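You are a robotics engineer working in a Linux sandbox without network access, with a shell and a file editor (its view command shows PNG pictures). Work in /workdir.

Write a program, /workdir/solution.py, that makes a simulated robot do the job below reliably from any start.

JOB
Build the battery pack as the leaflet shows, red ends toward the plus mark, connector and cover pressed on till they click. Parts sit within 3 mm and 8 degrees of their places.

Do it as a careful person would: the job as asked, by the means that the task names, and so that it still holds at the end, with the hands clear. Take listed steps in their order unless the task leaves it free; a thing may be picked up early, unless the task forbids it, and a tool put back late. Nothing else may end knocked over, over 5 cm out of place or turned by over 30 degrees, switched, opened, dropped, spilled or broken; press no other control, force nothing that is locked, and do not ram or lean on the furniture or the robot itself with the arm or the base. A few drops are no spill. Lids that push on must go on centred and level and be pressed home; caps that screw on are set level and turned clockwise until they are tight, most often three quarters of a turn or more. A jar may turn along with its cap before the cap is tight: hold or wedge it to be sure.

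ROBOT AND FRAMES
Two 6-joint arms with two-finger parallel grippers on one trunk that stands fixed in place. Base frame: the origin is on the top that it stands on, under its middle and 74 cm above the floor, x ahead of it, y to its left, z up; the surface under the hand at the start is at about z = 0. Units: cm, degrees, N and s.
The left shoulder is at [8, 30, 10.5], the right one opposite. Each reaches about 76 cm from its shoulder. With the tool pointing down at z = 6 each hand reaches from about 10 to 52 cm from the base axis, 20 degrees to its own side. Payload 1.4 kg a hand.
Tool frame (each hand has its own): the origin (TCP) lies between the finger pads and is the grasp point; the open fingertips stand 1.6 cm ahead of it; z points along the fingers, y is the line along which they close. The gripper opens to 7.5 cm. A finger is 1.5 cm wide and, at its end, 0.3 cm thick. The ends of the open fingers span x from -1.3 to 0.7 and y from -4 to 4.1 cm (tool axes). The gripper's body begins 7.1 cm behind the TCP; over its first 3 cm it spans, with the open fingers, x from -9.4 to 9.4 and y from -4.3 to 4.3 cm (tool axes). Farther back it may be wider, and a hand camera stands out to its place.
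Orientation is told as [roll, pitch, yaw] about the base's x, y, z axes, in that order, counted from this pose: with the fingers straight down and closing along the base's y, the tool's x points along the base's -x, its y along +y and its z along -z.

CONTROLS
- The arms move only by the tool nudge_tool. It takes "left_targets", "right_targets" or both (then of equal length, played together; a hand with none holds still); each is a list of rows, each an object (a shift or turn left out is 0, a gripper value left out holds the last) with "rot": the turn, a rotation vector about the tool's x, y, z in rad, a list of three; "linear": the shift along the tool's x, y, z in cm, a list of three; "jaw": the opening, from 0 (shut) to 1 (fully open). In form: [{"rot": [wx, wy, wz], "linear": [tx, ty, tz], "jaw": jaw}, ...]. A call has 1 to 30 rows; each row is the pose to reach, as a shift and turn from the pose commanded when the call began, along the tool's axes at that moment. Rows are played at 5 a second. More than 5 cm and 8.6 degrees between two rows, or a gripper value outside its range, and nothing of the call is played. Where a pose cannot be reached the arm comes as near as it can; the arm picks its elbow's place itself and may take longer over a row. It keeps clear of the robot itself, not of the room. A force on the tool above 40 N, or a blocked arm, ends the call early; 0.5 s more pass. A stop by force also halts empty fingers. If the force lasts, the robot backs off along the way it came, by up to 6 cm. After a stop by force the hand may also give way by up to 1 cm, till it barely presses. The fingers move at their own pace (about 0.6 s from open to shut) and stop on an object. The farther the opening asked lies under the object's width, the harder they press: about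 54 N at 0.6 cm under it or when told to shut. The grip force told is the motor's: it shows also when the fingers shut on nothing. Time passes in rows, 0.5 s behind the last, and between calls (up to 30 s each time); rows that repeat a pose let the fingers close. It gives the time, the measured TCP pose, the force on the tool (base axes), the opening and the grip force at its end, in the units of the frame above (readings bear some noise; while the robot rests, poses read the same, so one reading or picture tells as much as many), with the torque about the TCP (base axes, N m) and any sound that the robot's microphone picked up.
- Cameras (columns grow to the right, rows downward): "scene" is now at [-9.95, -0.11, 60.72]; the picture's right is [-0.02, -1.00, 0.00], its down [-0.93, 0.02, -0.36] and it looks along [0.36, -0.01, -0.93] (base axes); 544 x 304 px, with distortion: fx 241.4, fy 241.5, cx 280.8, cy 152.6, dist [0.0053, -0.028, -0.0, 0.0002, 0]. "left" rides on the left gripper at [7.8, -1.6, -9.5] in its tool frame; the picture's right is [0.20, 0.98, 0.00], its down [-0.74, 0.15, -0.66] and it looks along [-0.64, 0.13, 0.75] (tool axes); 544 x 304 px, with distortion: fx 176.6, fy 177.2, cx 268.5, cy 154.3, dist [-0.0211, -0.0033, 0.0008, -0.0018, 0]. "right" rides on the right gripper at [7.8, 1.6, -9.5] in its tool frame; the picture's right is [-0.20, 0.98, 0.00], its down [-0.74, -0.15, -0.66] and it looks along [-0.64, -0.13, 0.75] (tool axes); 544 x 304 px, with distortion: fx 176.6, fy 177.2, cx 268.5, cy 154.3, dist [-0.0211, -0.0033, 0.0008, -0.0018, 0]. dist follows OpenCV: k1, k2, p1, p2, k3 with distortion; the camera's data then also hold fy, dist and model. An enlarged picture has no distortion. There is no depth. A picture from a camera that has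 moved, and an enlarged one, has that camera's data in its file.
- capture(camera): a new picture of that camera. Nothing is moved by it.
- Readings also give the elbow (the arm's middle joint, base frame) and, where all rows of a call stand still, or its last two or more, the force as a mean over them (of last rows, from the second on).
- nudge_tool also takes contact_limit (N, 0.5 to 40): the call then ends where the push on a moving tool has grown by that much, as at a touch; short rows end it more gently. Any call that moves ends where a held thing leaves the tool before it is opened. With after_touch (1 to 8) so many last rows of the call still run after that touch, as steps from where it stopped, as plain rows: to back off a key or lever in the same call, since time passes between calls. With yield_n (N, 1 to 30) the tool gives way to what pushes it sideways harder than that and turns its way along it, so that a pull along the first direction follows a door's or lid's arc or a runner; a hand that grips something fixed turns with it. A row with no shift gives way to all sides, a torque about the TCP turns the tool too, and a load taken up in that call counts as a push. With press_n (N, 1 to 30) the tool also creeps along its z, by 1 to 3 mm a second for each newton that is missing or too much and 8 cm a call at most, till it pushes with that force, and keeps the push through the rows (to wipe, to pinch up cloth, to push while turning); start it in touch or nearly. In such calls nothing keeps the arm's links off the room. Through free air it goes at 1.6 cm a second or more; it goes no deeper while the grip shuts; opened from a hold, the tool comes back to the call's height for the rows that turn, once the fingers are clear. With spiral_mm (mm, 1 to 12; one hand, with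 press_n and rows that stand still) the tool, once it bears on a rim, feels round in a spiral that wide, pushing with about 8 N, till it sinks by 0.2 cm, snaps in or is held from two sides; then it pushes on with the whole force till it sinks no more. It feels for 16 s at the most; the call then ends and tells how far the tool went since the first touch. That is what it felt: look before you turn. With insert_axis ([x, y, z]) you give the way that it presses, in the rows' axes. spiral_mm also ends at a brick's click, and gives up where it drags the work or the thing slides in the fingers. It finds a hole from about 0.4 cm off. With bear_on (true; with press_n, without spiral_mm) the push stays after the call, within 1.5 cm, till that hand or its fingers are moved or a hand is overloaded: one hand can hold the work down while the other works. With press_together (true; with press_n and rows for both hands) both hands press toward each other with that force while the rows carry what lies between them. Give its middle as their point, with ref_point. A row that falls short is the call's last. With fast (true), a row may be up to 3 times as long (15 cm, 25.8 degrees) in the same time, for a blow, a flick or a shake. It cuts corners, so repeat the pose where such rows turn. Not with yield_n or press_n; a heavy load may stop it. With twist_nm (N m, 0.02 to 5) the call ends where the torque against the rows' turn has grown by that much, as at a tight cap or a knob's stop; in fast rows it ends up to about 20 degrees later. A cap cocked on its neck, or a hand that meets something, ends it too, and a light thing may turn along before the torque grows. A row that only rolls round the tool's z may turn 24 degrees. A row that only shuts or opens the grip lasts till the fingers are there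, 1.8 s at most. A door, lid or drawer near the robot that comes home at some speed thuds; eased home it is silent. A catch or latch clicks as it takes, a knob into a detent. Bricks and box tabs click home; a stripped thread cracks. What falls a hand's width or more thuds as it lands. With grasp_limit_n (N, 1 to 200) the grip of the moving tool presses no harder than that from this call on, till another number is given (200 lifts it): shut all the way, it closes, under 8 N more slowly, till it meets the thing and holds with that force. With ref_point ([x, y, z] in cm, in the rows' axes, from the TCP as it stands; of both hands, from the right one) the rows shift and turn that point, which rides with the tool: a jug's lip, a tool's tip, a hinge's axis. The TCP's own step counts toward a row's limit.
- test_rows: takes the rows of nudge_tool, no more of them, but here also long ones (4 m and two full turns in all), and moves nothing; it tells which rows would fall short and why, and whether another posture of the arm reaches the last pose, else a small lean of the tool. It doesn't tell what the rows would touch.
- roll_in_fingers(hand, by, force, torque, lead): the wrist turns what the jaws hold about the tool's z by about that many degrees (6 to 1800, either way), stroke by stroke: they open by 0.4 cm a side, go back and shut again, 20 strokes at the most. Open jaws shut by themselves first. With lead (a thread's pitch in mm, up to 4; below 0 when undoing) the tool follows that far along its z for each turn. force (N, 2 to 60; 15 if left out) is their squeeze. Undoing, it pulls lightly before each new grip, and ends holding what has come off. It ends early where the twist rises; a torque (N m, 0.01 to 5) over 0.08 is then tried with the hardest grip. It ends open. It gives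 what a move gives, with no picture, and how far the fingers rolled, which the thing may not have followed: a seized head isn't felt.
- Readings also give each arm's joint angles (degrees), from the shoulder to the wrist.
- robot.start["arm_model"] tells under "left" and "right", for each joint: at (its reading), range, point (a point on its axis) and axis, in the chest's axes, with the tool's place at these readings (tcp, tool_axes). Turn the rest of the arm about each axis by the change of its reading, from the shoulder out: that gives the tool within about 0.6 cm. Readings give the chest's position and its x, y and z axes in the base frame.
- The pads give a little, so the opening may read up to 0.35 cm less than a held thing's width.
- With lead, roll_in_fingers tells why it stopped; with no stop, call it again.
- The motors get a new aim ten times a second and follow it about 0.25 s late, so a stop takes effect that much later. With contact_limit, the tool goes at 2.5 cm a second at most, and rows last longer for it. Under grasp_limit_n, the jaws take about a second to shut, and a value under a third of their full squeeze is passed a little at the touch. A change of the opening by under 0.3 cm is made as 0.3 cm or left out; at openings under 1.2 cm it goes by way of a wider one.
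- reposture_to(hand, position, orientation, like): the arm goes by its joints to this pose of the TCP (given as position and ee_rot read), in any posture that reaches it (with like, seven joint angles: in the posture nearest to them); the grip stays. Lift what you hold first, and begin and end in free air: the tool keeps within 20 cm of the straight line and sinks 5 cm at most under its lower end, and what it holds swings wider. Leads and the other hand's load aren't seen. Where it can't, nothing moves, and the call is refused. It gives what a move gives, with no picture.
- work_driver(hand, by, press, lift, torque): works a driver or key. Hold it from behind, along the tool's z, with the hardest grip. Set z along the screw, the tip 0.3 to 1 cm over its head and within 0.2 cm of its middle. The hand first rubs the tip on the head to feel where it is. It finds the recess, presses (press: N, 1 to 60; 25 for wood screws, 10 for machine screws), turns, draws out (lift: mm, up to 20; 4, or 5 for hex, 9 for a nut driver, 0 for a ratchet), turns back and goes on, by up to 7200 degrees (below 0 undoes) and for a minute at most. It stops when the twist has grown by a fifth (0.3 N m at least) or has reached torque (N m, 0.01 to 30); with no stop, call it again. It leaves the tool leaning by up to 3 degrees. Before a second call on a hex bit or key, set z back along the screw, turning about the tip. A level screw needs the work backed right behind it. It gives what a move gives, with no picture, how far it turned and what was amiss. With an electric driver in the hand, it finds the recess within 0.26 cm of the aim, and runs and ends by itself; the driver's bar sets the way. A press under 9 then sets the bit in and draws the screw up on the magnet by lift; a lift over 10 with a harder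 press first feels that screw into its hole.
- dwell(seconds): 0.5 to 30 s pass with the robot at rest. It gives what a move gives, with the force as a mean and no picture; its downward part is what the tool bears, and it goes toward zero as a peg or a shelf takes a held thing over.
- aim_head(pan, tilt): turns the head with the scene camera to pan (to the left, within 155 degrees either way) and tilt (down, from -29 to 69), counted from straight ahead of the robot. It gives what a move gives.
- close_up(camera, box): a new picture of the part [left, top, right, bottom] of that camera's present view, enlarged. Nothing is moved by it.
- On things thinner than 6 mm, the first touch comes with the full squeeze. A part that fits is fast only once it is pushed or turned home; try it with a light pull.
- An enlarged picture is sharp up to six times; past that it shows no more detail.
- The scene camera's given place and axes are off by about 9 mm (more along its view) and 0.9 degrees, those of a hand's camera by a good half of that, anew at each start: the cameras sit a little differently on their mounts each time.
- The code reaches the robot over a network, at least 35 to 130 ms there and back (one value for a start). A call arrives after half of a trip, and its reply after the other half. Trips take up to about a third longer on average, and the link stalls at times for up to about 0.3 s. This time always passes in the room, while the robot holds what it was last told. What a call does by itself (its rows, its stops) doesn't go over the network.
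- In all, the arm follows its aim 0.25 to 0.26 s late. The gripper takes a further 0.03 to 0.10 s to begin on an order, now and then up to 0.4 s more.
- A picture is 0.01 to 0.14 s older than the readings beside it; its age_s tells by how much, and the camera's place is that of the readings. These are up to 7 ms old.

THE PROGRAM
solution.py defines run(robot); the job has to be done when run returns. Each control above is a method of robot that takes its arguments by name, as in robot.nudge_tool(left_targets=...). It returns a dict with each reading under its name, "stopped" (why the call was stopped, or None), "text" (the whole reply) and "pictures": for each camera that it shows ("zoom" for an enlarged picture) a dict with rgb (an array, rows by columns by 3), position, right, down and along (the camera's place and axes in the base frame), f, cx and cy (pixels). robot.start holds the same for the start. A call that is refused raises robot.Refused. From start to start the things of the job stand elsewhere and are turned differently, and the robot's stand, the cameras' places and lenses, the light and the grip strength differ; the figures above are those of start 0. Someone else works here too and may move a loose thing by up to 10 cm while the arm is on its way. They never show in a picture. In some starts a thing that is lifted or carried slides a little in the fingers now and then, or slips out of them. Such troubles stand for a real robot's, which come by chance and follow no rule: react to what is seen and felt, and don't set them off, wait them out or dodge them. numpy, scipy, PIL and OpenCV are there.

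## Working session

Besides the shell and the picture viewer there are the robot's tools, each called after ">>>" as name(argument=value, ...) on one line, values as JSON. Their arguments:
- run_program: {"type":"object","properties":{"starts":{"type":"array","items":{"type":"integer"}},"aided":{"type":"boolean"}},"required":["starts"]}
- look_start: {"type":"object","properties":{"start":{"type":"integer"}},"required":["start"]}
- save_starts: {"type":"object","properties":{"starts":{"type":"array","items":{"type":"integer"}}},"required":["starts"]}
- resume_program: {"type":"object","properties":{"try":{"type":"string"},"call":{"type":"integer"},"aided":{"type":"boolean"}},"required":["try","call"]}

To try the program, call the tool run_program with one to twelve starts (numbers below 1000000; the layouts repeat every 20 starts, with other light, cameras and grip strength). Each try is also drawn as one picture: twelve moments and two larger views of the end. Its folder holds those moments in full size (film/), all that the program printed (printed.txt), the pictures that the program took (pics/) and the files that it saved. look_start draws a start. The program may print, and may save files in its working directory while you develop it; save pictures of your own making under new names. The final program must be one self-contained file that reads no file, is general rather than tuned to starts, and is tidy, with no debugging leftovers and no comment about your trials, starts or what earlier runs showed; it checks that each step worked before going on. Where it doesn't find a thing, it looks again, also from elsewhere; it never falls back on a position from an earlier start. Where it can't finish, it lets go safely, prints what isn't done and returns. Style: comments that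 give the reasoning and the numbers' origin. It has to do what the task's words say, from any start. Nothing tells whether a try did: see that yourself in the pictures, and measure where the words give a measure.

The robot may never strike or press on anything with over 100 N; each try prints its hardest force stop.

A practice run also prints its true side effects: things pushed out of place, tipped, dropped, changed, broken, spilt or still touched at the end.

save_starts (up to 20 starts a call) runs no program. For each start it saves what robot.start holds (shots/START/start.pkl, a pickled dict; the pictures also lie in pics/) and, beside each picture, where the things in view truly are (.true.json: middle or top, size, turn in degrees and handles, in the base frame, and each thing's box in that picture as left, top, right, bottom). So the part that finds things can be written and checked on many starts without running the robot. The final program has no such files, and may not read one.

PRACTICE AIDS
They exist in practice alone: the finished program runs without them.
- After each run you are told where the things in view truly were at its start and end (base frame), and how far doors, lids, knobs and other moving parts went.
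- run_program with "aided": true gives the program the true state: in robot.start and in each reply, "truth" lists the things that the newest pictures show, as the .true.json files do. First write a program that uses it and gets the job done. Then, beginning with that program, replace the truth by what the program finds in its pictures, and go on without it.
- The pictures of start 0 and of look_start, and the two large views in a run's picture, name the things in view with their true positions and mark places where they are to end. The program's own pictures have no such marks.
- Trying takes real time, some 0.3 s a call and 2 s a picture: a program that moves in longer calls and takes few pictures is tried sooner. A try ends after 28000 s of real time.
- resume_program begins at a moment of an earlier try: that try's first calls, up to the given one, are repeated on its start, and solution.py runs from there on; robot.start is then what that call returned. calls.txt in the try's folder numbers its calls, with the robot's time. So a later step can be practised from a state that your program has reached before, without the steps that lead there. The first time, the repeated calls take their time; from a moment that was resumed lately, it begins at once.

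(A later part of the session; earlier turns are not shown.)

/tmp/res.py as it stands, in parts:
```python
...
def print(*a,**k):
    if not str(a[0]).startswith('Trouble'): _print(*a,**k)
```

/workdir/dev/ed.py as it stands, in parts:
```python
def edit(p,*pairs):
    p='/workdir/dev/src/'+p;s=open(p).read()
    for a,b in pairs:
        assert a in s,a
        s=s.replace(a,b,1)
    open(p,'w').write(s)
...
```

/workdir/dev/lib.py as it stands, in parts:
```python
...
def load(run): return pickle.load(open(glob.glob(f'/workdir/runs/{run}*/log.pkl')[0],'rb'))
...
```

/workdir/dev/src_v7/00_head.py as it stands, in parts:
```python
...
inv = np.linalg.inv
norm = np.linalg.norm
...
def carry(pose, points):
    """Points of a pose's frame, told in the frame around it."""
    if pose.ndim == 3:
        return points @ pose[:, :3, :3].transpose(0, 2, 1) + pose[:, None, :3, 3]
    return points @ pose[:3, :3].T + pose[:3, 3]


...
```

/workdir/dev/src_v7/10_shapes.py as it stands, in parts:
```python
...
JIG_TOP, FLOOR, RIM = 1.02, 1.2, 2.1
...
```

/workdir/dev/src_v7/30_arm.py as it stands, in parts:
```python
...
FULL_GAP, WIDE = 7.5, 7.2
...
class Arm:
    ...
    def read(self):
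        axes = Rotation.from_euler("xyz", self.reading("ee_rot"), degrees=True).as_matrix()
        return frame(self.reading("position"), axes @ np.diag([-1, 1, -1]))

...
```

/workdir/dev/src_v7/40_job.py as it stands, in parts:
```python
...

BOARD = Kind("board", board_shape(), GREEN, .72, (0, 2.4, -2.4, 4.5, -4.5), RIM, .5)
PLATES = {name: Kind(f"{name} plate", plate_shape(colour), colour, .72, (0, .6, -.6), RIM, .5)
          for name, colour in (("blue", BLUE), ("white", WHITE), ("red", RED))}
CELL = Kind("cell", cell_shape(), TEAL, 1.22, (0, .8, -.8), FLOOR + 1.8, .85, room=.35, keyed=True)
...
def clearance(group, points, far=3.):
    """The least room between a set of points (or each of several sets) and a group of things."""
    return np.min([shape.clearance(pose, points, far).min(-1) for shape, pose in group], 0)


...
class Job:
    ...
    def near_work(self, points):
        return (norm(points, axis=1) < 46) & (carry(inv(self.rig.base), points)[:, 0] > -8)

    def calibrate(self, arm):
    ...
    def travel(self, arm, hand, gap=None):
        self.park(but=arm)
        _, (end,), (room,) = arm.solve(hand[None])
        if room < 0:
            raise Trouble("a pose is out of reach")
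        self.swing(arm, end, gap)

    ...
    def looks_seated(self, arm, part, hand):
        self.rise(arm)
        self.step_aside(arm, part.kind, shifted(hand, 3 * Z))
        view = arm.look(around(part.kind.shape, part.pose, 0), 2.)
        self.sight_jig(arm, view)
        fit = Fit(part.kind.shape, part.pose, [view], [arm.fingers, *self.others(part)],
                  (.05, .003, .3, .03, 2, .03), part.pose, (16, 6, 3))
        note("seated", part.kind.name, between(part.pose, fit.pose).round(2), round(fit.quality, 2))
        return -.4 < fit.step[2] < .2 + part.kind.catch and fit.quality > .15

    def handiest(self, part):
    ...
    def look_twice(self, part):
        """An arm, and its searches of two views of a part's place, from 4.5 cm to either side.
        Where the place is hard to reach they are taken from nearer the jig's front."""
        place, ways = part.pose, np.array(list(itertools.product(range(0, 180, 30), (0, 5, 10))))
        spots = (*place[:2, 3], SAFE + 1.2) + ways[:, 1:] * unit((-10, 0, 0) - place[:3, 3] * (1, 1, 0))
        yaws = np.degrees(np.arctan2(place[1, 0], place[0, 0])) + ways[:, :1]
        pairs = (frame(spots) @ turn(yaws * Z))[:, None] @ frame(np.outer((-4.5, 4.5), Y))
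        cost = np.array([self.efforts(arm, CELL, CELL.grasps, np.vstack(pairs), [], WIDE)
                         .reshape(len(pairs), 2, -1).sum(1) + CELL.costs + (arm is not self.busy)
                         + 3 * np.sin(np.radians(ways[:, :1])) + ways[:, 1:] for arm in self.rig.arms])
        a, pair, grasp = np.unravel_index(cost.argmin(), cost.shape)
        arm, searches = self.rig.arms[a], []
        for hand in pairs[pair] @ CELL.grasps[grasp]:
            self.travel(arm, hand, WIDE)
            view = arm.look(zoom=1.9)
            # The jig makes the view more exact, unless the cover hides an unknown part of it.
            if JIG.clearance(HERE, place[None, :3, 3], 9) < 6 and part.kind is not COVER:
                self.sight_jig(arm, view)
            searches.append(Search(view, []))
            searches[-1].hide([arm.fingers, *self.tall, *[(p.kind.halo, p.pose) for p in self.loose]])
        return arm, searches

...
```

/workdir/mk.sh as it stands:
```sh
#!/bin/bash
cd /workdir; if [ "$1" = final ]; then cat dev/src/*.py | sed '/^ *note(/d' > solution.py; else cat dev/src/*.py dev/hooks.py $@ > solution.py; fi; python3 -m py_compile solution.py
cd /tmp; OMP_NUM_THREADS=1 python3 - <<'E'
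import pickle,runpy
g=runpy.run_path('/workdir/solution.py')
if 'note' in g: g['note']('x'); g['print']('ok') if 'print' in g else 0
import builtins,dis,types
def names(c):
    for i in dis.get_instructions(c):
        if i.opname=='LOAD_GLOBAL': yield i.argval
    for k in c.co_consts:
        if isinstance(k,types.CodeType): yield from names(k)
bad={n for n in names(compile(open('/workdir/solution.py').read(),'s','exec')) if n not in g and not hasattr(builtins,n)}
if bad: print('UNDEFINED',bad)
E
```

```bash
cd /workdir; python3 - <<'E'
import pickle
c=pickle.load(open('/workdir/runs/056_start5023/calls.pkl','rb'))
k=[i for i,x in enumerate(c) if x[2].get('truth')]
print(len(k),k[-12:])
for t in c[k[-8]][2]['truth']: print(t)
E
sed -n 70,200p dev/hooks.py
```

```text
574 [562, 563, 564, 565, 566, 567, 568, 569, 570, 571, 572, 573]
{'name': 'battery cell', 'centre': [36.8, 7.1, 2.1], 'size': [1.8, 1.8, 6.5], 'yaw': 0.0, 'tilt': 90, 'foot_top_z': [1.0, 3.2]}
{'name': 'battery cell', 'centre': [39.1, 7.0, 2.1], 'size': [1.8, 1.8, 6.5], 'yaw': 180.0, 'tilt': 90, 'foot_top_z': [1.1, 3.1]}
{'name': 'battery cell', 'centre': [39.1, -7.2, 2.1], 'size': [1.8, 1.8, 6.5], 'yaw': -180.0, 'tilt': 90, 'foot_top_z': [1.0, 3.2]}
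{'name': 'battery cell', 'centre': [36.8, -0.1, 2.1], 'size': [1.8, 1.8, 6.5], 'yaw': 0.0, 'tilt': 90, 'foot_top_z': [1.0, 3.2]}
{'name': 'battery cell', 'centre': [39.1, 0.1, 2.1], 'size': [1.8, 1.8, 6.5], 'yaw': 0.0, 'tilt': 90, 'foot_top_z': [1.1, 3.1]}
{'name': 'battery cell', 'centre': [36.8, -7.2, 2.1], 'size': [1.8, 1.8, 6.5], 'yaw': 180.0, 'tilt': 90, 'foot_top_z': [1.0, 3.2]}
{'name': 'blue contact plate', 'centre': [37.9, 10.6, 2.1], 'size': [0.4, 4.5, 1.8], 'yaw': 90.0, 'tilt': 0, 'foot_top_z': [1.2, 3.1]}
{'name': 'white contact plate', 'centre': [38.0, 3.5, 2.1], 'size': [0.4, 4.5, 1.8], 'yaw': -90.0, 'tilt': 0, 'foot_top_z': [1.2, 3.1]}
{'name': 'white contact plate', 'centre': [37.9, -3.6, 2.1], 'size': [0.4, 4.5, 1.8], 'yaw': -90.0, 'tilt': 0, 'foot_top_z': [1.2, 3.1]}
{'name': 'red contact plate', 'centre': [37.9, -10.6, 2.1], 'size': [0.4, 4.5, 1.8], 'yaw': -90.0, 'tilt': 0, 'foot_top_z': [1.2, 3.1]}
{'name': 'protection board', 'centre': [40.6, 0.0, 2.1], 'size': [12.0, 0.5, 1.8], 'yaw': 90.0, 'tilt': 0, 'foot_top_z': [1.2, 3.1]}
{'name': 'battery connector', 'centre': [38.3, -12.3, 2.0], 'size': [1.2, 3.6, 1.6], 'yaw': 89.0, 'tilt': 0, 'foot_top_z': [1.2, 2.8]}
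{'name': 'battery cover', 'centre': [38.3, 0.0, 2.9], 'size': [22.4, 5.9, 1.2], 'yaw': -90.0, 'tilt': 0, 'foot_top_z': [2.2, 3.5]}
{'name': 'leaflet', 'centre': [64.4, -5.7, 13.3], 'size': [42.0, 19.3, 26.5], 'yaw': -89.0, 'tilt': 0, 'foot_top_z': [0.0, 26.5]}
{'name': 'coin cell', 'centre': [31.4, 33.0, 1.0], 'size': [2.0, 2.0, 0.3], 'yaw': -90.0, 'tilt': 0, 'foot_top_z': [0.8, 1.1]}
{'name': 'lid hinge', 'centre': [38.9, 36.0, 1.4], 'size': [3.2, 1.4, 1.2], 'yaw': 0.0, 'tilt': 0, 'foot_top_z': [0.8, 2.1]}
        def __getattr__(_,n): return getattr(robot,n)
    _jinit(self,R());r=self.rig;r.readings.update(s['readings']);r.base=s['base']
    for a,d in zip(r.arms,s['arms']): a.__dict__.update({'met_jig':True,**d})
    self.loose,self.built=([Part(_KINDS[n],p) for n,p in s[k]] for k in('loose','built'));self.open=[_SEATS[i] for i in s['open']]
    self.pads=[(Shape([Solid(c,PINK)]),p) for c,p in s['pads']];self.leaflets=[(Shape([Solid(c,WHITE)]),p) for c,p in s['leaflets']]
    self.head_mount=s['head_mount'];self.clearings=s.get('clearings');self.busy={a.side:a for a in r.arms}.get(s['busy'])
Job.__init__=_ji
_survey=Job.survey
def _sv(self):
    if _RESUME and not hasattr(self,'resumed'): self.resumed=True;return
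    _survey(self)
Job.survey=_sv
_ALWAYS_FEEL=False
_ls=Job.looks_seated
def _l(self,arm,part,hand):
    r=_ls(self,arm,part,hand)
    return r and not (_ALWAYS_FEEL and not part.kind.catch)
Job.looks_seated=_l
_run=run
def run(robot):
    try: _run(robot)
    except Exception as e:
        note(traceback.format_exc()); print(repr(e))
    finally:
        note('end t=%d'%(time.time()-_T0)); pickle.dump(_CALLS,open('calls.pkl','wb')); pickle.dump(_STATES,open('states.pkl','wb')); pickle.dump([{**d,'shape':d['shape'] if isinstance(d['shape'],str) else [(s.corners,s.colour,s.radius) for s in d['shape']],'others':[(s if isinstance(s,str) else [(x.corners,x.colour,x.radius) for x in s],p) for s,p in d['others']]} for d in _FITS],open('fits.pkl','wb'))
```

```bash
cd /workdir; cat > dev/final_check.py <<'E'
import pickle,glob,sys,numpy as np,collections
rows=[];W=collections.defaultdict(list)
for pat in sys.argv[1:]:
  for d in sorted(glob.glob('/workdir/runs/%s_*'%pat)):
    try: c=pickle.load(open(d+'/calls.pkl','rb'))
    except Exception as e: print(d,'no calls');continue
    T=None
    for x in c[::-1]:
        t=x[2].get('truth')
        if t and sum(a['name']=='battery cell' for a in t)>=6 and any(a['name']=='battery cover' for a in t) and any('board' in a['name'] for a in t) and any(a['name']=='battery connector' for a in t) and sum('plate' in a['name'] for a in t)>=4: T=t;break
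    if not T: print(d,'no truth');continue
    g=lambda n:[a for a in T if n in a['name']]
    cov=np.array(g('battery cover')[0]['centre']); bad=[]
    def chk(a,goal,yaw,tilt,nm):
        e=np.array(a['centre'])-(*cov[:2],0)-goal
        dy=(a['yaw']-yaw+90)%180-90 if yaw is not None else 0
        W[nm].append([*e,dy,a['tilt']-tilt])
        if np.linalg.norm(e)>.3 or abs(dy)>4 or abs(a['tilt']-tilt)>3: bad.append((nm,e.round(1).tolist(),dy,a['tilt']))
    chk(g('protection board')[0],(2.37,0,2.1),90,0,'board')
    for a in g('contact plate'):
        y=a['centre'][1]-cov[1]
        gy={'blue':10.65,'red':-10.65}.get(a['name'].split()[0],3.55*np.sign(y))
        chk(a,(-.365,gy,2.1),90,0,'plate')
    for a in g('battery cell'):
        e=np.array(a['centre'])-cov
        chk(a,(.8 if e[0]>-.4 else -1.5,7.1*round(e[1]/7.1),2.1),None,90,'cell')
    chk(g('battery connector')[0],(0,-12.3,2.0),90,0,'conn')
    W['cover'].append([cov[2],g('battery cover')[0]['yaw'],g('battery cover')[0]['tilt'],0,0])
    if bad: print(d.split('/')[-1],bad)
for k,v in W.items(): print(k,len(v),np.min(v,0).round(2),np.max(v,0).round(2))
E
python3 dev/final_check.py 048 049 050 051 052 053 056; grep -n "BOARD_X\|RIB_X\|CHANNEL_PITCH\|SOCKET_Y\|PLATE_PITCH" dev/src/10_shapes.py | head
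```

```text
048_start81 [('board', [-11.8, -9.8, 0.0], 0.0, 0), ('plate', [-11.8, -9.8, 0.0], 0.0, 0), ('plate', [-11.7, -2.8, 0.0], 0.0, 0), ('plate', [-11.8, -9.9, 0.0], 0.0, 0), ('plate', [-11.8, -9.8, 0.0], 0.0, 0), ('cell', [-11.6, -2.7, 0.0], 0, 90), ('cell', [-9.4, -2.7, 0.0], 0, 90), ('cell', [-9.5, -2.8, 0.0], 0, 90), ('cell', [-9.4, -2.8, 0.0], 0, 90), ('cell', [-11.7, -2.7, 0.0], 0, 90), ('cell', [-11.8, -2.7, 0.0], 0, 90), ('conn', [-11.7, -9.8, 0.0], 0.0, 0)]
048_start86 [('board', [-9.5, -14.6, 0.0], 0.0, 0), ('plate', [-9.4, -14.4, 0.0], 1.0, 0), ('plate', [-9.3, -7.4, 0.0], -1.0, 0), ('plate', [-9.5, -14.4, 0.0], 1.0, 0), ('plate', [-9.4, -14.6, 0.0], 0.0, 0), ('cell', [-9.5, -0.2, 0.0], 0, 90), ('cell', [-7.1, -0.4, 0.0], 0, 90), ('cell', [-9.4, -0.4, 0.0], 0, 90), ('cell', [-7.2, -0.3, 0.0], 0, 90), ('cell', [-7.1, -0.4, 0.0], 0, 90), ('cell', [-9.4, -0.4, 0.0], 0, 90), ('conn', [-14.8, -30.2, -1.2], -48.0, 0)]
049_start93 [('board', [-10.1, -10.2, 0.0], 0.0, 0), ('plate', [-9.9, -10.2, 0.0], 0.0, 0), ('plate', [-9.9, -3.1, 0.0], 0.0, 0), ('plate', [-10.1, -10.1, 0.0], 0.0, 0), ('plate', [-10.0, -10.2, 0.0], 0.0, 0), ('cell', [-10.0, -3.2, 0.0], 0, 90), ('cell', [-7.7, -3.2, 0.0], 0, 90), ('cell', [-10.0, -3.1, 0.0], 0, 90), ('cell', [-7.7, -3.2, 0.0], 0, 90), ('cell', [-7.8, -3.0, 0.0], 0, 90), ('cell', [-10.1, -3.1, 0.0], 0, 90), ('conn', [-10.0, -10.2, 0.0], 0.0, 0)]
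049_start98 [('board', [-8.0, -12.8, 0.0], 0.0, 0), ('plate', [-8.0, -13.0, 3.4], 0.0, 1), ('plate', [-20.0, -15.8, -0.7], 0.0, 0), ('plate', [-20.0, -31.4, -0.7], 0.0, 0), ('plate', [-20.0, -13.9, -0.7], 0.0, 0), ('cell', [-18.9, 2.5, -0.6], 0, 90), ('cell', [-18.9, -2.1, -0.6], 0, 90), ('cell', [-18.4, 0.4, -0.6], 0, 90), ('cell', [-18.9, 2.9, -0.6], 0, 90), ('cell', [-18.9, -1.7, -0.6], 0, 90), ('cell', [-18.8, -2.1, -0.7], 0, 90), ('conn', [-28.1, -10.7, -1.2], -63.0, 0)]
050_start1001 [('board', [-11.8, -9.8, 0.0], 0.0, 0), ('plate', [-11.7, -9.8, 0.0], 0.0, 0), ('plate', [-11.6, -2.7, 0.0], 0.0, 0), ('plate', [-11.8, -9.9, 0.0], 0.0, 0), ('plate', [-11.7, -9.8, 0.0], 0.0, 0), ('cell', [-11.6, -2.7, 0.0], 0, 90), ('cell', [-9.4, -2.6, 0.0], 0, 90), ('cell', [-9.5, -2.8, 0.0], 0, 90), ('cell', [-11.8, -2.8, 0.0], 0, 90), ('cell', [-11.6, -2.6, 0.0], 0, 90), ('cell', [-9.4, -2.8, 0.0], 0, 90), ('conn', [-11.7, -9.8, 0.0], 0.0, 0)]
051_start2006 [('board', [-9.5, -14.5, 0.0], 0.0, 0), ('plate', [-9.5, -14.6, 0.0], 1.0, 0), ('plate', [-9.4, -7.4, 0.0], 0.0, 0), ('plate', [-9.5, -14.6, 0.0], 0.0, 0), ('plate', [-9.5, -14.6, 0.0], 0.0, 0), ('cell', [-7.2, -0.4, 0.0], 0, 90), ('cell', [-20.3, 3.4, -0.6], 0, 90), ('cell', [-20.3, -1.2, -0.6], 0, 90), ('cell', [-7.1, -0.4, 0.0], 0, 90), ('cell', [-9.5, -0.4, 0.0], 0, 90), ('cell', [-9.5, -0.4, 0.0], 0, 90), ('conn', [-14.8, -30.2, -1.2], -48.0, 0)]
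052_start3004 [('board', [-9.5, -15.3, 0.0], 0.0, 0), ('plate', [-9.3, -15.3, 0.0], 0.0, 0), ('plate', [-9.3, -8.2, 0.0], 0.0, 0), ('plate', [-9.4, -15.4, 0.0], 0.0, 0), ('plate', [-9.5, -15.2, 0.0], -1.0, 0), ('cell', [-9.5, -1.2, 0.0], 0, 90), ('cell', [-20.3, 2.6, -0.6], 0, 90), ('cell', [-7.2, -1.1, 0.0], 0, 90), ('cell', [-7.1, -1.0, 0.0], 0, 90), ('cell', [-9.4, -1.1, 0.0], 0, 90), ('cell', [-9.5, -1.1, 0.0], 0, 90), ('conn', [-3.9, -23.3, -1.2], 62.0, 0)]
052_start3005 [('board', [-9.4, -13.2, 0.0], 0.0, 0), ('plate', [-9.4, -13.2, 0.0], 0.0, 0), ('plate', [-9.4, -6.1, 0.0], 0.0, 0), ('plate', [-9.4, -13.2, 0.0], 1.0, 0), ('plate', [-9.4, -13.2, 0.0], 0.0, 0), ('cell', [-9.4, 0.9, 0.0], 0, 90), ('cell', [-9.4, 1.0, 0.0], 0, 90), ('cell', [-7.0, 1.0, 0.0], 0, 90), ('cell', [-7.1, 1.1, 0.0], 0, 90), ('cell', [-7.2, 1.1, 0.0], 0, 90), ('cell', [-9.3, 0.9, 0.0], 0, 90), ('conn', [-15.7, -29.5, -1.2], 9.0, 0)]
052_start3011 [('board', [-9.7, -9.9, 0.0], 0.0, 0), ('plate', [-9.6, -10.0, 0.0], 1.0, 0), ('plate', [-9.6, -2.9, 0.0], 1.0, 0), ('plate', [-9.7, -10.0, 0.0], 0.0, 0), ('plate', [-9.6, -10.0, 0.0], 0.0, 0), ('cell', [-9.6, -2.9, 0.0], 0, 90), ('cell', [-7.4, -2.8, 0.0], 0, 90), ('cell', [-7.4, -2.9, 0.0], 0, 90), ('cell', [-7.3, -2.9, 0.0], 0, 90), ('cell', [-9.6, -2.8, 0.0], 0, 90), ('cell', [-9.7, -2.9, 0.0], 0, 90), ('conn', [-9.6, -9.9, 0.0], 0.0, 0)]
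052_start3013 [('board', [-10.1, -10.2, 0.0], 0.0, 0), ('plate', [-10.0, -10.2, 0.0], 0.0, 0), ('plate', [-10.0, -3.1, 0.0], 0.0, 0), ('plate', [-10.0, -10.1, 0.0], 0.0, 0), ('plate', [-10.0, -10.2, 0.0], 0.0, 0), ('cell', [-7.7, -3.1, 0.0], 0, 90), ('cell', [-7.9, -3.2, 0.0], 0, 90), ('cell', [-10.0, -3.1, 0.0], 0, 90), ('cell', [-7.7, -3.0, 0.0], 0, 90), ('cell', [-10.1, -3.1, 0.0], 0, 90), ('cell', [-10.1, -3.1, 0.0], 0, 90), ('conn', [-21.4, -31.5, -1.2], 34.0, 0)]
053_start4016 [('board', [-9.4, -10.8, 0.0], 0.0, 0), ('plate', [-9.4, -10.6, 0.0], 0.0, 0), ('plate', [-9.3, -3.6, 0.0], 0.0, 0), ('plate', [-9.4, -10.6, 0.0], 0.0, 0), ('plate', [-9.3, -10.6, 0.0], 0.0, 0), ('cell', [-9.4, -3.5, 0.0], 0, 90), ('cell', [-7.0, -3.5, 0.0], 0, 90), ('cell', [-9.3, 3.5, 0.0], 0, 90), ('cell', [-7.2, -3.5, 0.0], 0, 90), ('cell', [-7.0, 3.5, 0.0], 0, 90), ('cell', [-9.2, 3.5, 0.0], 0, 90), ('conn', [-9.3, -10.7, 0.0], 0.0, 0)]
053_start4018 [('board', [-8.1, -12.9, 0.0], 0.0, 0), ('plate', [-8.0, -12.8, 0.0], 0.0, 0), ('plate', [-8.0, -5.8, 0.0], 0.0, 0), ('plate', [-8.0, -12.8, 0.0], 0.0, 0), ('plate', [-8.0, -12.9, 0.0], 0.0, 0), ('cell', [-5.8, 1.3, 0.0], 0, 90), ('cell', [-5.8, 1.2, 0.0], 0, 90), ('cell', [-8.1, 1.2, 0.0], 0, 90), ('cell', [-5.7, 1.4, 0.0], 0, 90), ('cell', [-8.0, 1.3, 0.0], 0, 90), ('cell', [-8.0, 1.3, 0.0], 0, 90), ('conn', [-8.0, -12.9, 0.0], 0.0, 0)]
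053_start4060 [('plate', [-0.0, -0.1, 0.0], 0.0, 6)]
056_start5000 [('board', [-10.0, -11.0, 0.0], 0.0, 0), ('plate', [-10.0, -11.0, 0.0], 0.0, 0), ('plate', [-10.0, -11.0, 0.0], 0.0, 0), ('plate', [-10.0, -4.0, 0.0], 0.0, 0), ('plate', [-10.0, -11.0, 0.0], 0.0, 0), ('cell', [-10.1, 3.2, 0.0], 0, 90), ('cell', [-7.8, 3.2, 0.0], 0, 90), ('cell', [-7.8, 3.2, 0.0], 0, 90), ('cell', [-7.7, 3.2, 0.0], 0, 90), ('cell', [-10.1, 3.2, 0.0], 0, 90), ('cell', [-10.0, 3.2, 0.0], 0, 90), ('conn', [-10.0, -11.0, 0.0], 0.0, 0)]
056_start5017 [('plate', [0.1, -0.1, 0.0], 0.0, 6)]
board 84 [-11.77 -15.3    0.     0.     0.  ] [0.03 0.1  0.   0.   0.  ]
plate 336 [-20.04 -31.45  -0.7   -1.     0.  ] [0.07 0.05 3.4  1.   6.  ]
cell 504 [-20.3  -3.5  -0.7   0.    0. ] [0.1 3.5 0.  0.  0. ]
conn 84 [-28.1 -31.5  -1.2 -63.    0. ] [ 0.  0.  0. 62.  0.]
cover 84 [  0.6 -93.    0.    0.    0. ] [  2.8 -73.    0.    0.    0. ]
145:RIB_X, CHANNEL_PITCH, PLATE_PITCH = -.372, 2.2, 7.1
146:BOARD_X, SOCKET_Y, SOCKET_RIM = 2.4, -12.35, 1.7
165:    for x in RIB_X + CHANNEL_PITCH * np.arange(-1, 2):
166:        for y in PLATE_PITCH * np.arange(-1, 2):
174:            solids += [rib((1.2 * s, 1.8 * s), SOCKET_Y + t * np.array([.636, .848]),
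176:                       rib((1.835 * s, 2.047 * s), SOCKET_Y + t * np.array([.3, .6]),
```

```bash
cd /workdir; cat > dev/final_check.py <<'E'
import pickle,glob,sys,numpy as np,collections
W=collections.defaultdict(list)
for pat in sys.argv[1:]:
  for d in sorted(glob.glob('/workdir/runs/%s_*'%pat)):
    try: c=pickle.load(open(d+'/calls.pkl','rb'))
    except Exception as e: print(d,'no calls');continue
    def g(n,count=1):
        for i in range(len(c)-1,-1,-1):
            t=[a for a in c[i][2].get('truth') or [] if n in a['name']]
            if len(t)>=count:
                if len(c)-i>60: print(d,'old',n,len(c)-i)
                return t
    cov=np.array(g('battery cover')[0]['centre']); bad=[]
    def chk(a,goal,yaw,tilt,nm):
        e=np.array(a['centre'])-(*cov[:2],0)-goal
        dy=(a['yaw']-yaw+90)%180-90 if yaw is not None else 0
        W[nm].append([*e,dy,a['tilt']-tilt])
        if np.linalg.norm(e)>.22 or abs(dy)>3 or abs(a['tilt']-tilt)>3: bad.append((a['name'],e.round(1).tolist(),dy,a['tilt']))
    chk(g('protection board')[0],(2.37,0,2.1),90,0,'board')
    for a in g('blue contact')+g('red contact')+g('white contact',2):
        y=a['centre'][1]-cov[1]
        gy={'blue':10.65,'red':-10.65}.get(a['name'].split()[0],3.55*np.sign(y))
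        chk(a,(-.365,gy,2.1),90,0,'plate')
    for a in g('battery cell',6):
        e=np.array(a['centre'])-cov
        chk(a,(.73 if e[0]>-.4 else -1.47,7.1*round(e[1]/7.1),2.1),None,90,'cell')
    chk(g('battery connector')[0],(0,-12.35,2.0),90,0,'conn')
    W['cover'].append([cov[2],g('battery cover')[0]['yaw'],g('battery cover')[0]['tilt'],0,0])
    if bad: print(d.split('/')[-1],bad)
for k,v in W.items(): print(k,len(v),np.min(v,0).round(2),np.max(v,0).round(2))
print(np.bincount(np.array(W['plate'])[:,4].astype(int)))
E
python3 dev/final_check.py 048 049 050 051 052 053 056 | cut -c1-300; sed -n 140,215p dev/src/10_shapes.py
```

```text
/workdir/runs/048_start86 old white contact 90
/workdir/runs/051_start2006 old white contact 86
/workdir/runs/052_start3004 old white contact 141
/workdir/runs/052_start3005 old white contact 87
/workdir/runs/052_start3013 old white contact 84
053_start4060 [('blue contact plate', [-0.0, -0.1, 0.0], 0.0, 6)]
056_start5017 [('blue contact plate', [0.1, -0.1, 0.0], 0.0, 6)]
board 84 [-0.07 -0.1   0.    0.    0.  ] [0.03 0.1  0.   0.   0.  ]
plate 336 [-0.14 -0.05  0.   -1.    0.  ] [0.07 0.05 0.   1.   6.  ]
cell 504 [-0.13 -0.1   0.    0.    0.  ] [0.07 0.1  0.   0.   0.  ]
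conn 84 [ 0.    0.05  0.   -1.    0.  ] [0.   0.05 0.   1.   0.  ]
cover 84 [  2.8 -91.    0.    0.    0. ] [  2.8 -90.    0.    0.    0. ]
[334   0   0   0   0   0   2]
    return colour + mirrored * (.8 * ground - colour)


# The jig and the case, measured from enlarged pictures taken all round them.
JIG_TOP, FLOOR, RIM = 1.02, 1.2, 2.1
RIB_X, CHANNEL_PITCH, PLATE_PITCH = -.372, 2.2, 7.1
BOARD_X, SOCKET_Y, SOCKET_RIM = 2.4, -12.35, 1.7


def rib(x, y, top=RIM, lead=(1, 1, 1, 1)):
    """A wall of the case, with a lead-in of 0.09 x 0.14 on its -x, +x, -y, +y sides."""
    x, y, cut = sorted(x), sorted(y), .09 * np.array(lead)
    crest = (x[0] + cut[0], x[1] - cut[1]), (y[0] + cut[2], y[1] - cut[3]), (top,)
    return Solid([*itertools.product(x, y, (FLOOR, top - .14)), *itertools.product(*crest)], BLACK)


def jig_shape():
    ink = (JIG_TOP, JIG_TOP + .003)
    solids = [box((-5.08, 4.35), (-14.49, 14.49), (0, JIG_TOP), JIG_BLUE, radius=.25, plain=True),
              box((-4.77, -3.37), (-11.453, -9.853), ink, RED, is_print=True),
              box((-3.946, -3.546), (10.257, 11.091), ink, WHITE, is_print=True),
              box((-2.95, 2.95), (-13.25, 11.2), (JIG_TOP, FLOOR), BLACK),
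              box((1.975, 2.105), (-10.9, 10.9), (FLOOR, 1.88), BLACK)]
    solids += [prism(2, ink, (x, y), .304, STEEL, sides=16, is_print=True)
               for x in (-4.518, 3.785) for y in (-13.92, 13.92)]
    for x in RIB_X + CHANNEL_PITCH * np.arange(-1, 2):
        for y in PLATE_PITCH * np.arange(-1, 2):
            solids.append(rib((x - .154, x + .154), (y - 3.312, y + 3.312)))
    for s in (-1, 1):
        inward = (s > 0, s < 0)
        solids += [rib((2.7 * s, 2.95 * s), (-11.2, 11.2), lead=inward + (0, 0)),
                   rib((-2.7, 2.7), (10.9 * s, 11.2 * s), lead=(0, 0) + inward),
                   rib((2.105, 2.7), (6.06 * s, 6.675 * s), lead=(0, 0) + inward)]
        for t in (-1, 1):
            solids += [rib((1.2 * s, 1.8 * s), SOCKET_Y + t * np.array([.636, .848]),
                           SOCKET_RIM, (0, 0, t > 0, t < 0)),
                       rib((1.835 * s, 2.047 * s), SOCKET_Y + t * np.array([.3, .6]),
                           SOCKET_RIM, inward + (0, 0))]
    return Shape(solids)


# Every part has its origin in its middle, x along its length and z up as it is built in;
# the fingers close along its y. The red end of a cell and of the cover is at +x.

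def board_shape():
    chips = [box((x - w / 2, x + w / 2), (-.225, .225), (-h / 2, h / 2), DARK, radius=.02)
             for x, w, h in ((0, 1.2, 1), (2.4, .7, .6), (-2.4, .7, .6), (4.5, .9, .5), (-4.5, .9, .5))]
    return Shape([centred((12, .2, 1.8), GREEN, radius=.03), *chips])


def plate_shape(colour):
    return Shape([centred((4.5, .34, 1.8), colour, radius=.04),
                  centred((3.4, .39, .7), STEEL, plain=True)])


def cell_shape():
    return Shape([prism(0, (-3.2, 2.1), (0, 0), .91, TEAL),
                  prism(0, (2.1, 3.145), (0, 0), .91, RED),
                  prism(0, (3.145, 3.25), (0, 0), .38, STEEL, plain=True),
                  prism(0, (-3.22, -3.2), (0, 0), .65, STEEL, plain=True)])


def connector_shape():
    slots = [box((x - .046, x + .046), (-.44, .44), (.8, .805), OCHRE, is_print=True)
             for x in .45 * np.arange(-3, 4)]
    return Shape([centred((3.6, 1.2, 1.6), YELLOW, radius=.1, plain=True), *slots])


def cover_shape():
    return Shape([centred((22.4, 5.89, 1.2), BLACK, radius=.04, plain=True),
                  box((-8, 4.03), (-2.005, 2.005), (.6, .605), WHITE, is_print=True),
                  box((8.02, 10.03), (-2.51, 2.51), (.6, .605), RED, is_print=True)])


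JIG = jig_shape()
CASE = Shape([solid for solid in JIG.solids if tuple(solid.colour) == BLACK])
```

```bash
cd /workdir; sed -n 1,140p dev/src/10_shapes.py; sed -n 215,260p dev/src/10_shapes.py
```

```text
# ------------------------------------------------------------------------------ shapes

# Colours of upward faces as the cameras show them, with the table counted as 1, 1, 1.
TABLE, WHITE, STEEL = (1, 1, 1), (1.15, 1.2, 1.3), (1, 1, 1.05)
BLACK, DARK, PINK = (.33, .34, .38), (.2, .2, .22), (1.08, .84, 1.01)
JIG_BLUE, BLUE, RED = (.2, .6, 1), (.35, .5, 1.04), (1.02, .32, .31)
TEAL, GREEN, YELLOW, OCHRE = (.32, .85, .85), (.33, .58, .44), (1.15, .88, .25), (.6, .45, .13)


class Solid:
    """A convex piece of one colour, its edges rounded by radius.

    A print lies flat on another piece and hides nothing; a plain piece shows its outline only.
    """

    def __init__(self, corners, colour, radius=0., is_print=False, plain=False):
        corners = np.array(corners, float)
        self.corners, self.colour = corners, np.array(colour, float)
        self.radius, self.is_print, self.plain = radius, is_print, plain or is_print
        hull = ConvexHull(corners)
        _, first, face = np.unique(np.round(hull.equations, 4) + 0., axis=0,
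                                   return_index=True, return_inverse=True)
        self.planes, face = hull.equations[first], face.ravel()
        self.triangles, self.normals = corners[hull.simplices], hull.equations[:, :3]
        self.edges = []         # both ends and the normals of both faces
        for i, (triangle, neighbours) in enumerate(zip(hull.simplices, hull.neighbors)):
            for k, j in enumerate(neighbours):
                if face[i] < face[j]:
                    self.edges.append([*corners[np.delete(triangle, k)],
                                       self.planes[face[i], :3], self.planes[face[j], :3]])


def box(x, y, z, colour, **options):
    return Solid(list(itertools.product(x, y, z)), colour, **options)


def centred(size, colour, **options):
    return box(*[(-s / 2, s / 2) for s in size], colour, **options)


def prism(axis, span, middle, radius, colour, sides=24, **options):
    """A cylinder along one axis; middle holds its other two coordinates."""
    ring = [(middle[0] + radius * np.cos(a), middle[1] + radius * np.sin(a))
            for a in np.linspace(0, 2 * np.pi, sides, endpoint=False)]
    return Solid([np.insert(p, axis, s) for p in ring for s in span], colour, **options)


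def rod(a, b, radius):
    """A rough cylinder between two points."""
    along = unit(np.subtract(b, a))
    across = unit(np.cross(along, (.6, .7, .4)))
    ring = radius * Rotation.from_rotvec(np.arange(8)[:, None] * np.pi / 4 * along).apply(across)
    return Solid(np.vstack([a + ring, b + ring]), BLACK)


class Shape:
    """A rigid thing made of solids."""

    def __init__(self, solids):
        self.solids, self.bulk = solids, [s for s in solids if not s.is_print]
        corners = np.vstack([s.corners for s in self.bulk])
        self.low, self.high = corners.min(0), corners.max(0)
        self.size = self.high - self.low
        self.box = np.array(list(itertools.product(*zip(self.low, self.high))))
        most = max(len(s.planes) for s in self.bulk)
        self.planes = np.array([np.resize(s.planes, (most, 4)) for s in self.bulk], np.float32)
        self.colours = np.array([s.colour for s in self.bulk])
        ordered = self.bulk + [s for s in solids if s.is_print]
        self.edges = np.array([e for s in ordered for e in s.edges])
        self.owner = np.array([i for i, s in enumerate(ordered) for _ in s.edges])
        self.edge_colour = np.array([s.colour for s in ordered])[self.owner]
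        self.edge_radius = np.array([s.radius for s in ordered])[self.owner]
        self.edge_plain = np.array([s.plain for s in ordered])[self.owner]
        self.edge_print = self.owner >= len(self.bulk)

    def posed(self, pose):
        return Shape([Solid(carry(pose, s.corners), s.colour, s.radius, s.is_print, s.plain)
                      for s in self.solids])

    def skin(self):
        """Points spread evenly over the outside: places, normals, colours, area of each."""
        triangles = np.vstack([s.triangles for s in self.solids])
        normals = np.vstack([s.normals for s in self.solids])
        colours = np.array([s.colour for s in self.solids for _ in s.triangles])
        sides = triangles[:, 1:] - triangles[:, :1]
        areas = np.cumsum(norm(np.cross(sides[:, 0], sides[:, 1]), axis=1)) / 2
        count = 900
        face = np.searchsorted(areas, (np.arange(count) + .5) / count * areas[-1])
        share = np.arange(count)[:, None] * (.7549, .5698) % 1         # an even sequence
        share = np.where(share.sum(1, keepdims=True) > 1, 1 - share, share)
        points = triangles[face, 0] + np.einsum("nk,nki->ni", share, sides[face])
        lifted = np.c_[points + .002 * normals[face], np.ones(count)]
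        bare = np.all([(lifted @ s.planes.T).max(1) > 0 for s in self.solids], 0)
        return points[bare], normals[face][bare], colours[face][bare], areas[-1] / count

    def clearance(self, pose, points, far=3.):
        """How far points lie outside the shape; from `far` on, outside its box."""
        local = carry(inv(pose), points)
        room = np.maximum(self.low - local, local - self.high).max(-1)
        near = room < far
        inside = local[near].astype(np.float32)
        room[near] = np.min([(inside @ s[:, :3].T + s[:, 3]).max(1) for s in self.planes], 0)
        return room

    def cast(self, pose, eye, rays, skip=None):
        """Distance, colour and normal where rays meet the shape; skip names a solid for each ray."""
        depth, (colour, normal) = np.full(len(rays), np.inf), np.zeros((2, len(rays), 3))
        eye, rays = carry(inv(pose), eye), rays @ pose[:3, :3] + 1e-9
        ends = (np.array([self.low, self.high])[:, None] - eye) / rays
        near = np.flatnonzero(np.maximum(ends.min(0).max(1), 0) <= ends.max(0).min(1))
        if not len(near):
            return depth, colour, normal
        solids, faces, _ = self.planes.shape
        flat = self.planes.transpose(1, 0, 2).reshape(-1, 4)
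        slope = (flat[:, :3] @ rays[near].T.astype(np.float32)).reshape(faces, solids, -1)
        slope[slope == 0] = 1e-9
        meet = -(flat @ np.append(eye, 1).astype(np.float32)).reshape(faces, solids, 1) / slope
        entries = np.where(slope < 0, meet, -np.inf)
        enter, leave = entries.max(0), np.where(slope > 0, meet, np.inf).min(0)
        enter[(enter > leave) | (enter < 0)] = np.inf
        index = np.arange(len(near))
        if skip is not None:
            own = skip[near] < solids
            enter[skip[near][own], index[own]] = np.inf
        solid = enter.argmin(0)
        normal[near] = self.planes[solid, entries[:, solid, index].argmax(0), :3] @ pose[:3, :3].T
        depth[near], colour[near] = enter[solid, index], self.colours[solid]
        return depth, colour, normal


def lit(colour, normal, rays=None, ground=None):
    """The light comes from above: upright faces show about half as bright. Seen at a
    grazing angle a face mirrors the shaded ground behind it (Schlick's rule)."""
    colour = colour * (.5 + .5 * np.clip(normal[:, 2:], -.3, 1))
    if ground is None:
        return colour
    mirrored = (1 - np.abs(np.sum(normal * rays, 1, keepdims=True))) ** 5
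    return colour + mirrored * (.8 * ground - colour)
CASE = Shape([solid for solid in JIG.solids if tuple(solid.colour) == BLACK])
BED = Shape([solid for solid in JIG.solids if solid not in CASE.solids])
TABLE_TOP = Shape([box((-200, 200), (-200, 200), (-1, 0), TABLE)]), HERE


# The hand in its tool frame, measured from its own camera's pictures at several openings.
TIP, TIP_X = 1.6, (-.85, .25)
TIP_MIDDLE = np.array([np.mean(TIP_X), 0, TIP])


def finger_section(side, gap, height, inner, outer):
    """Corners of a finger at a height over its tip; the far edge leans back by 41 degrees."""
    return [(x, side * (gap / 2 + y + .03 * height), TIP - height)
            for x in (TIP_X[0] - .87 * height, TIP_X[1] + .01 * height) for y in (inner, outer)]


@functools.lru_cache(64)
def fingers_shape(gap):
    solids = []
    for side in (-1, 1):
        for start, end, radius in (((.08, 0, .15), (6.6, 0, .15), 0),               # pad
                                   ((0, .1, .31), (6.6, .1, 1.23), .07),            # blade
                                   ((2.76, .12, .7), (6.6, .12, 2.15), .07)):       # root
            solids.append(Solid(finger_section(side, gap, *start) + finger_section(side, gap, *end),
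                                BLACK, radius=radius, plain=True))
    return Shape(solids)


def hand_points(gap):
    """Points on the fingers' outside, and on the gripper's body, camera and wrist."""
    fingers = [np.linspace(*finger_section(side, gap, height, 0, thick)[1::2], 5)
               for side in (-1, 1) for height, thick in ((0, .31), (.6, .41), (1.2, .52), (2, .65),
                                                         (2.76, .78), (4.5, 1.4), (6.6, 2.15))]
    ring = turn(np.arange(0, 360, 30)[:, None] * Z)[:, :3, 0]
    body = [ring * radius + (-4.4, 0, z) for radius, z in ((5, -7.1), (5.5, -12), (7, -17), (5, -24))]
    body.append(list(itertools.product((-9.4, .6, 6.5, 9.4), (-3.5, 0, 3.5), (-7.6, -11))))
    return np.vstack(fingers), np.vstack(body)


# The head's mast and the arms' feet, in the base frame. The robot keeps its hands off the
# feet's flat plates, too, as if they were as high as the first joint.
POSTS = Shape([prism(2, (0, 1.5), (0, 0), 5.7, BLACK, 12), rod((0, 0, 0), (-4, 0, 30), 3.6),
               *[rod((6, y, 0), (6, y, 14), 5.5) for y in (-30, 30)]])
ROBOT = Shape([*POSTS.solids,
               *[box((2.3, 9.7), (y - 10.2, y + 10.2), (0, 6.4), BLACK) for y in (-30, 30)]])
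```

```bash
cd /workdir; python3 - <<'E'
exec(open('/workdir/dev/ed.py').read())
edit('40_job.py',
('''(0, 2.4, -2.4, 4.5, -4.5), RIM, .5)''','''(0, 2.4, -2.4, 4.5, -4.5), RIM, .35)'''),
('''(0, .6, -.6), RIM, .5)''','''(0, .6, -.6), RIM, .35)'''),
('''        return -.4 < fit.step[2] < .2 + part.kind.catch and fit.quality > .15
''','''        # With one end on a wall a part slopes by 4 degrees or more.
        return -.4 < fit.step[2] < .2 + part.kind.catch and abs(fit.step[4]) < 3 and fit.quality > .15
'''),
('''        return (norm(points, axis=1) < 46) & (carry(inv(self.rig.base), points)[:, 0] > -8)
''','''        """Where parts may lie: round the jig, but not on a leaflet, which pictures them too."""
        free = clearance(self.tall, points[:, None] + 5 * Z) > 0
        return free & (norm(points, axis=1) < 46) & (carry(inv(self.rig.base), points)[:, 0] > -8)
'''),
('''        for hand in pairs[pair] @ CELL.grasps[grasp]:
            self.travel(arm, hand, WIDE)
''','''        for hand in pairs[pair] @ CELL.grasps[grasp]:
            self.failures.append((arm, hand))
            self.travel(arm, hand, WIDE)
            self.failures.pop()
'''))
E
./mk.sh; grep -n "failures" dev/src/*.py
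```

```text
dev/src/40_job.py:121:        self.failures = []          # arms and hand poses that have gone wrong
dev/src/40_job.py:384:        for failed, hand in self.failures:
dev/src/40_job.py:742:            self.failures.append((arm, hand))
dev/src/40_job.py:744:            self.failures.pop()
dev/src/40_job.py:815:        self.failures.append((arm, part.pose @ grasp))
dev/src/40_job.py:912:            self.failures.append((arm, part.pose @ grasp))
dev/src/40_job.py:918:        self.failures[-1] = arm, pose @ grasp
dev/src/40_job.py:923:        self.failures.pop()
```

```bash
cd /workdir; cat > /tmp/pol.py <<'E'
import pickle,glob,sys,numpy as np,cv2
R=[]
for pat in sys.argv[1:]:
  for d in sorted(glob.glob('/workdir/runs/%s_*'%pat)):
    try: F=pickle.load(open(d+'/fits.pkl','rb'))
    except Exception: continue
    for f in F:
        if f['by']=='looks_seated' and f['shape']=='cell':
            im=cv2.imread(d+'/v%03d.png'%f['n'])
            if im is None: continue
            v=[]
            for x in (2.6,-2.6):
                p=(np.linalg.inv(f['view'])@f['guess']@[x,0,.85,1])[:3]; u=(f['f']*p[:2]/p[2]+f['c']).round().astype(int)
                if not(3<u[0]<im.shape[1]-3 and 3<u[1]<im.shape[0]-3): v.append(np.nan);continue
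                b,g,r=im[u[1]-2:u[1]+3,u[0]-2:u[0]+3].reshape(-1,3).mean(0); v.append((r-g)/(r+g+b+10)*3)
            R.append(v)
            if not v[0]>v[1]+.2: print(d,f['n'],np.round(v,2))
R=np.array(R);print(len(R),np.nanpercentile(R,[0,1,50,99,100],axis=0).round(2).T)
E
python3 /tmp/pol.py 048 049 050 051 052 053 056 | tail -20
```

```text
504 [[ 0.53  0.57  1.1   1.5   1.57]
 [-0.9  -0.88 -0.66 -0.49 -0.45]]
```

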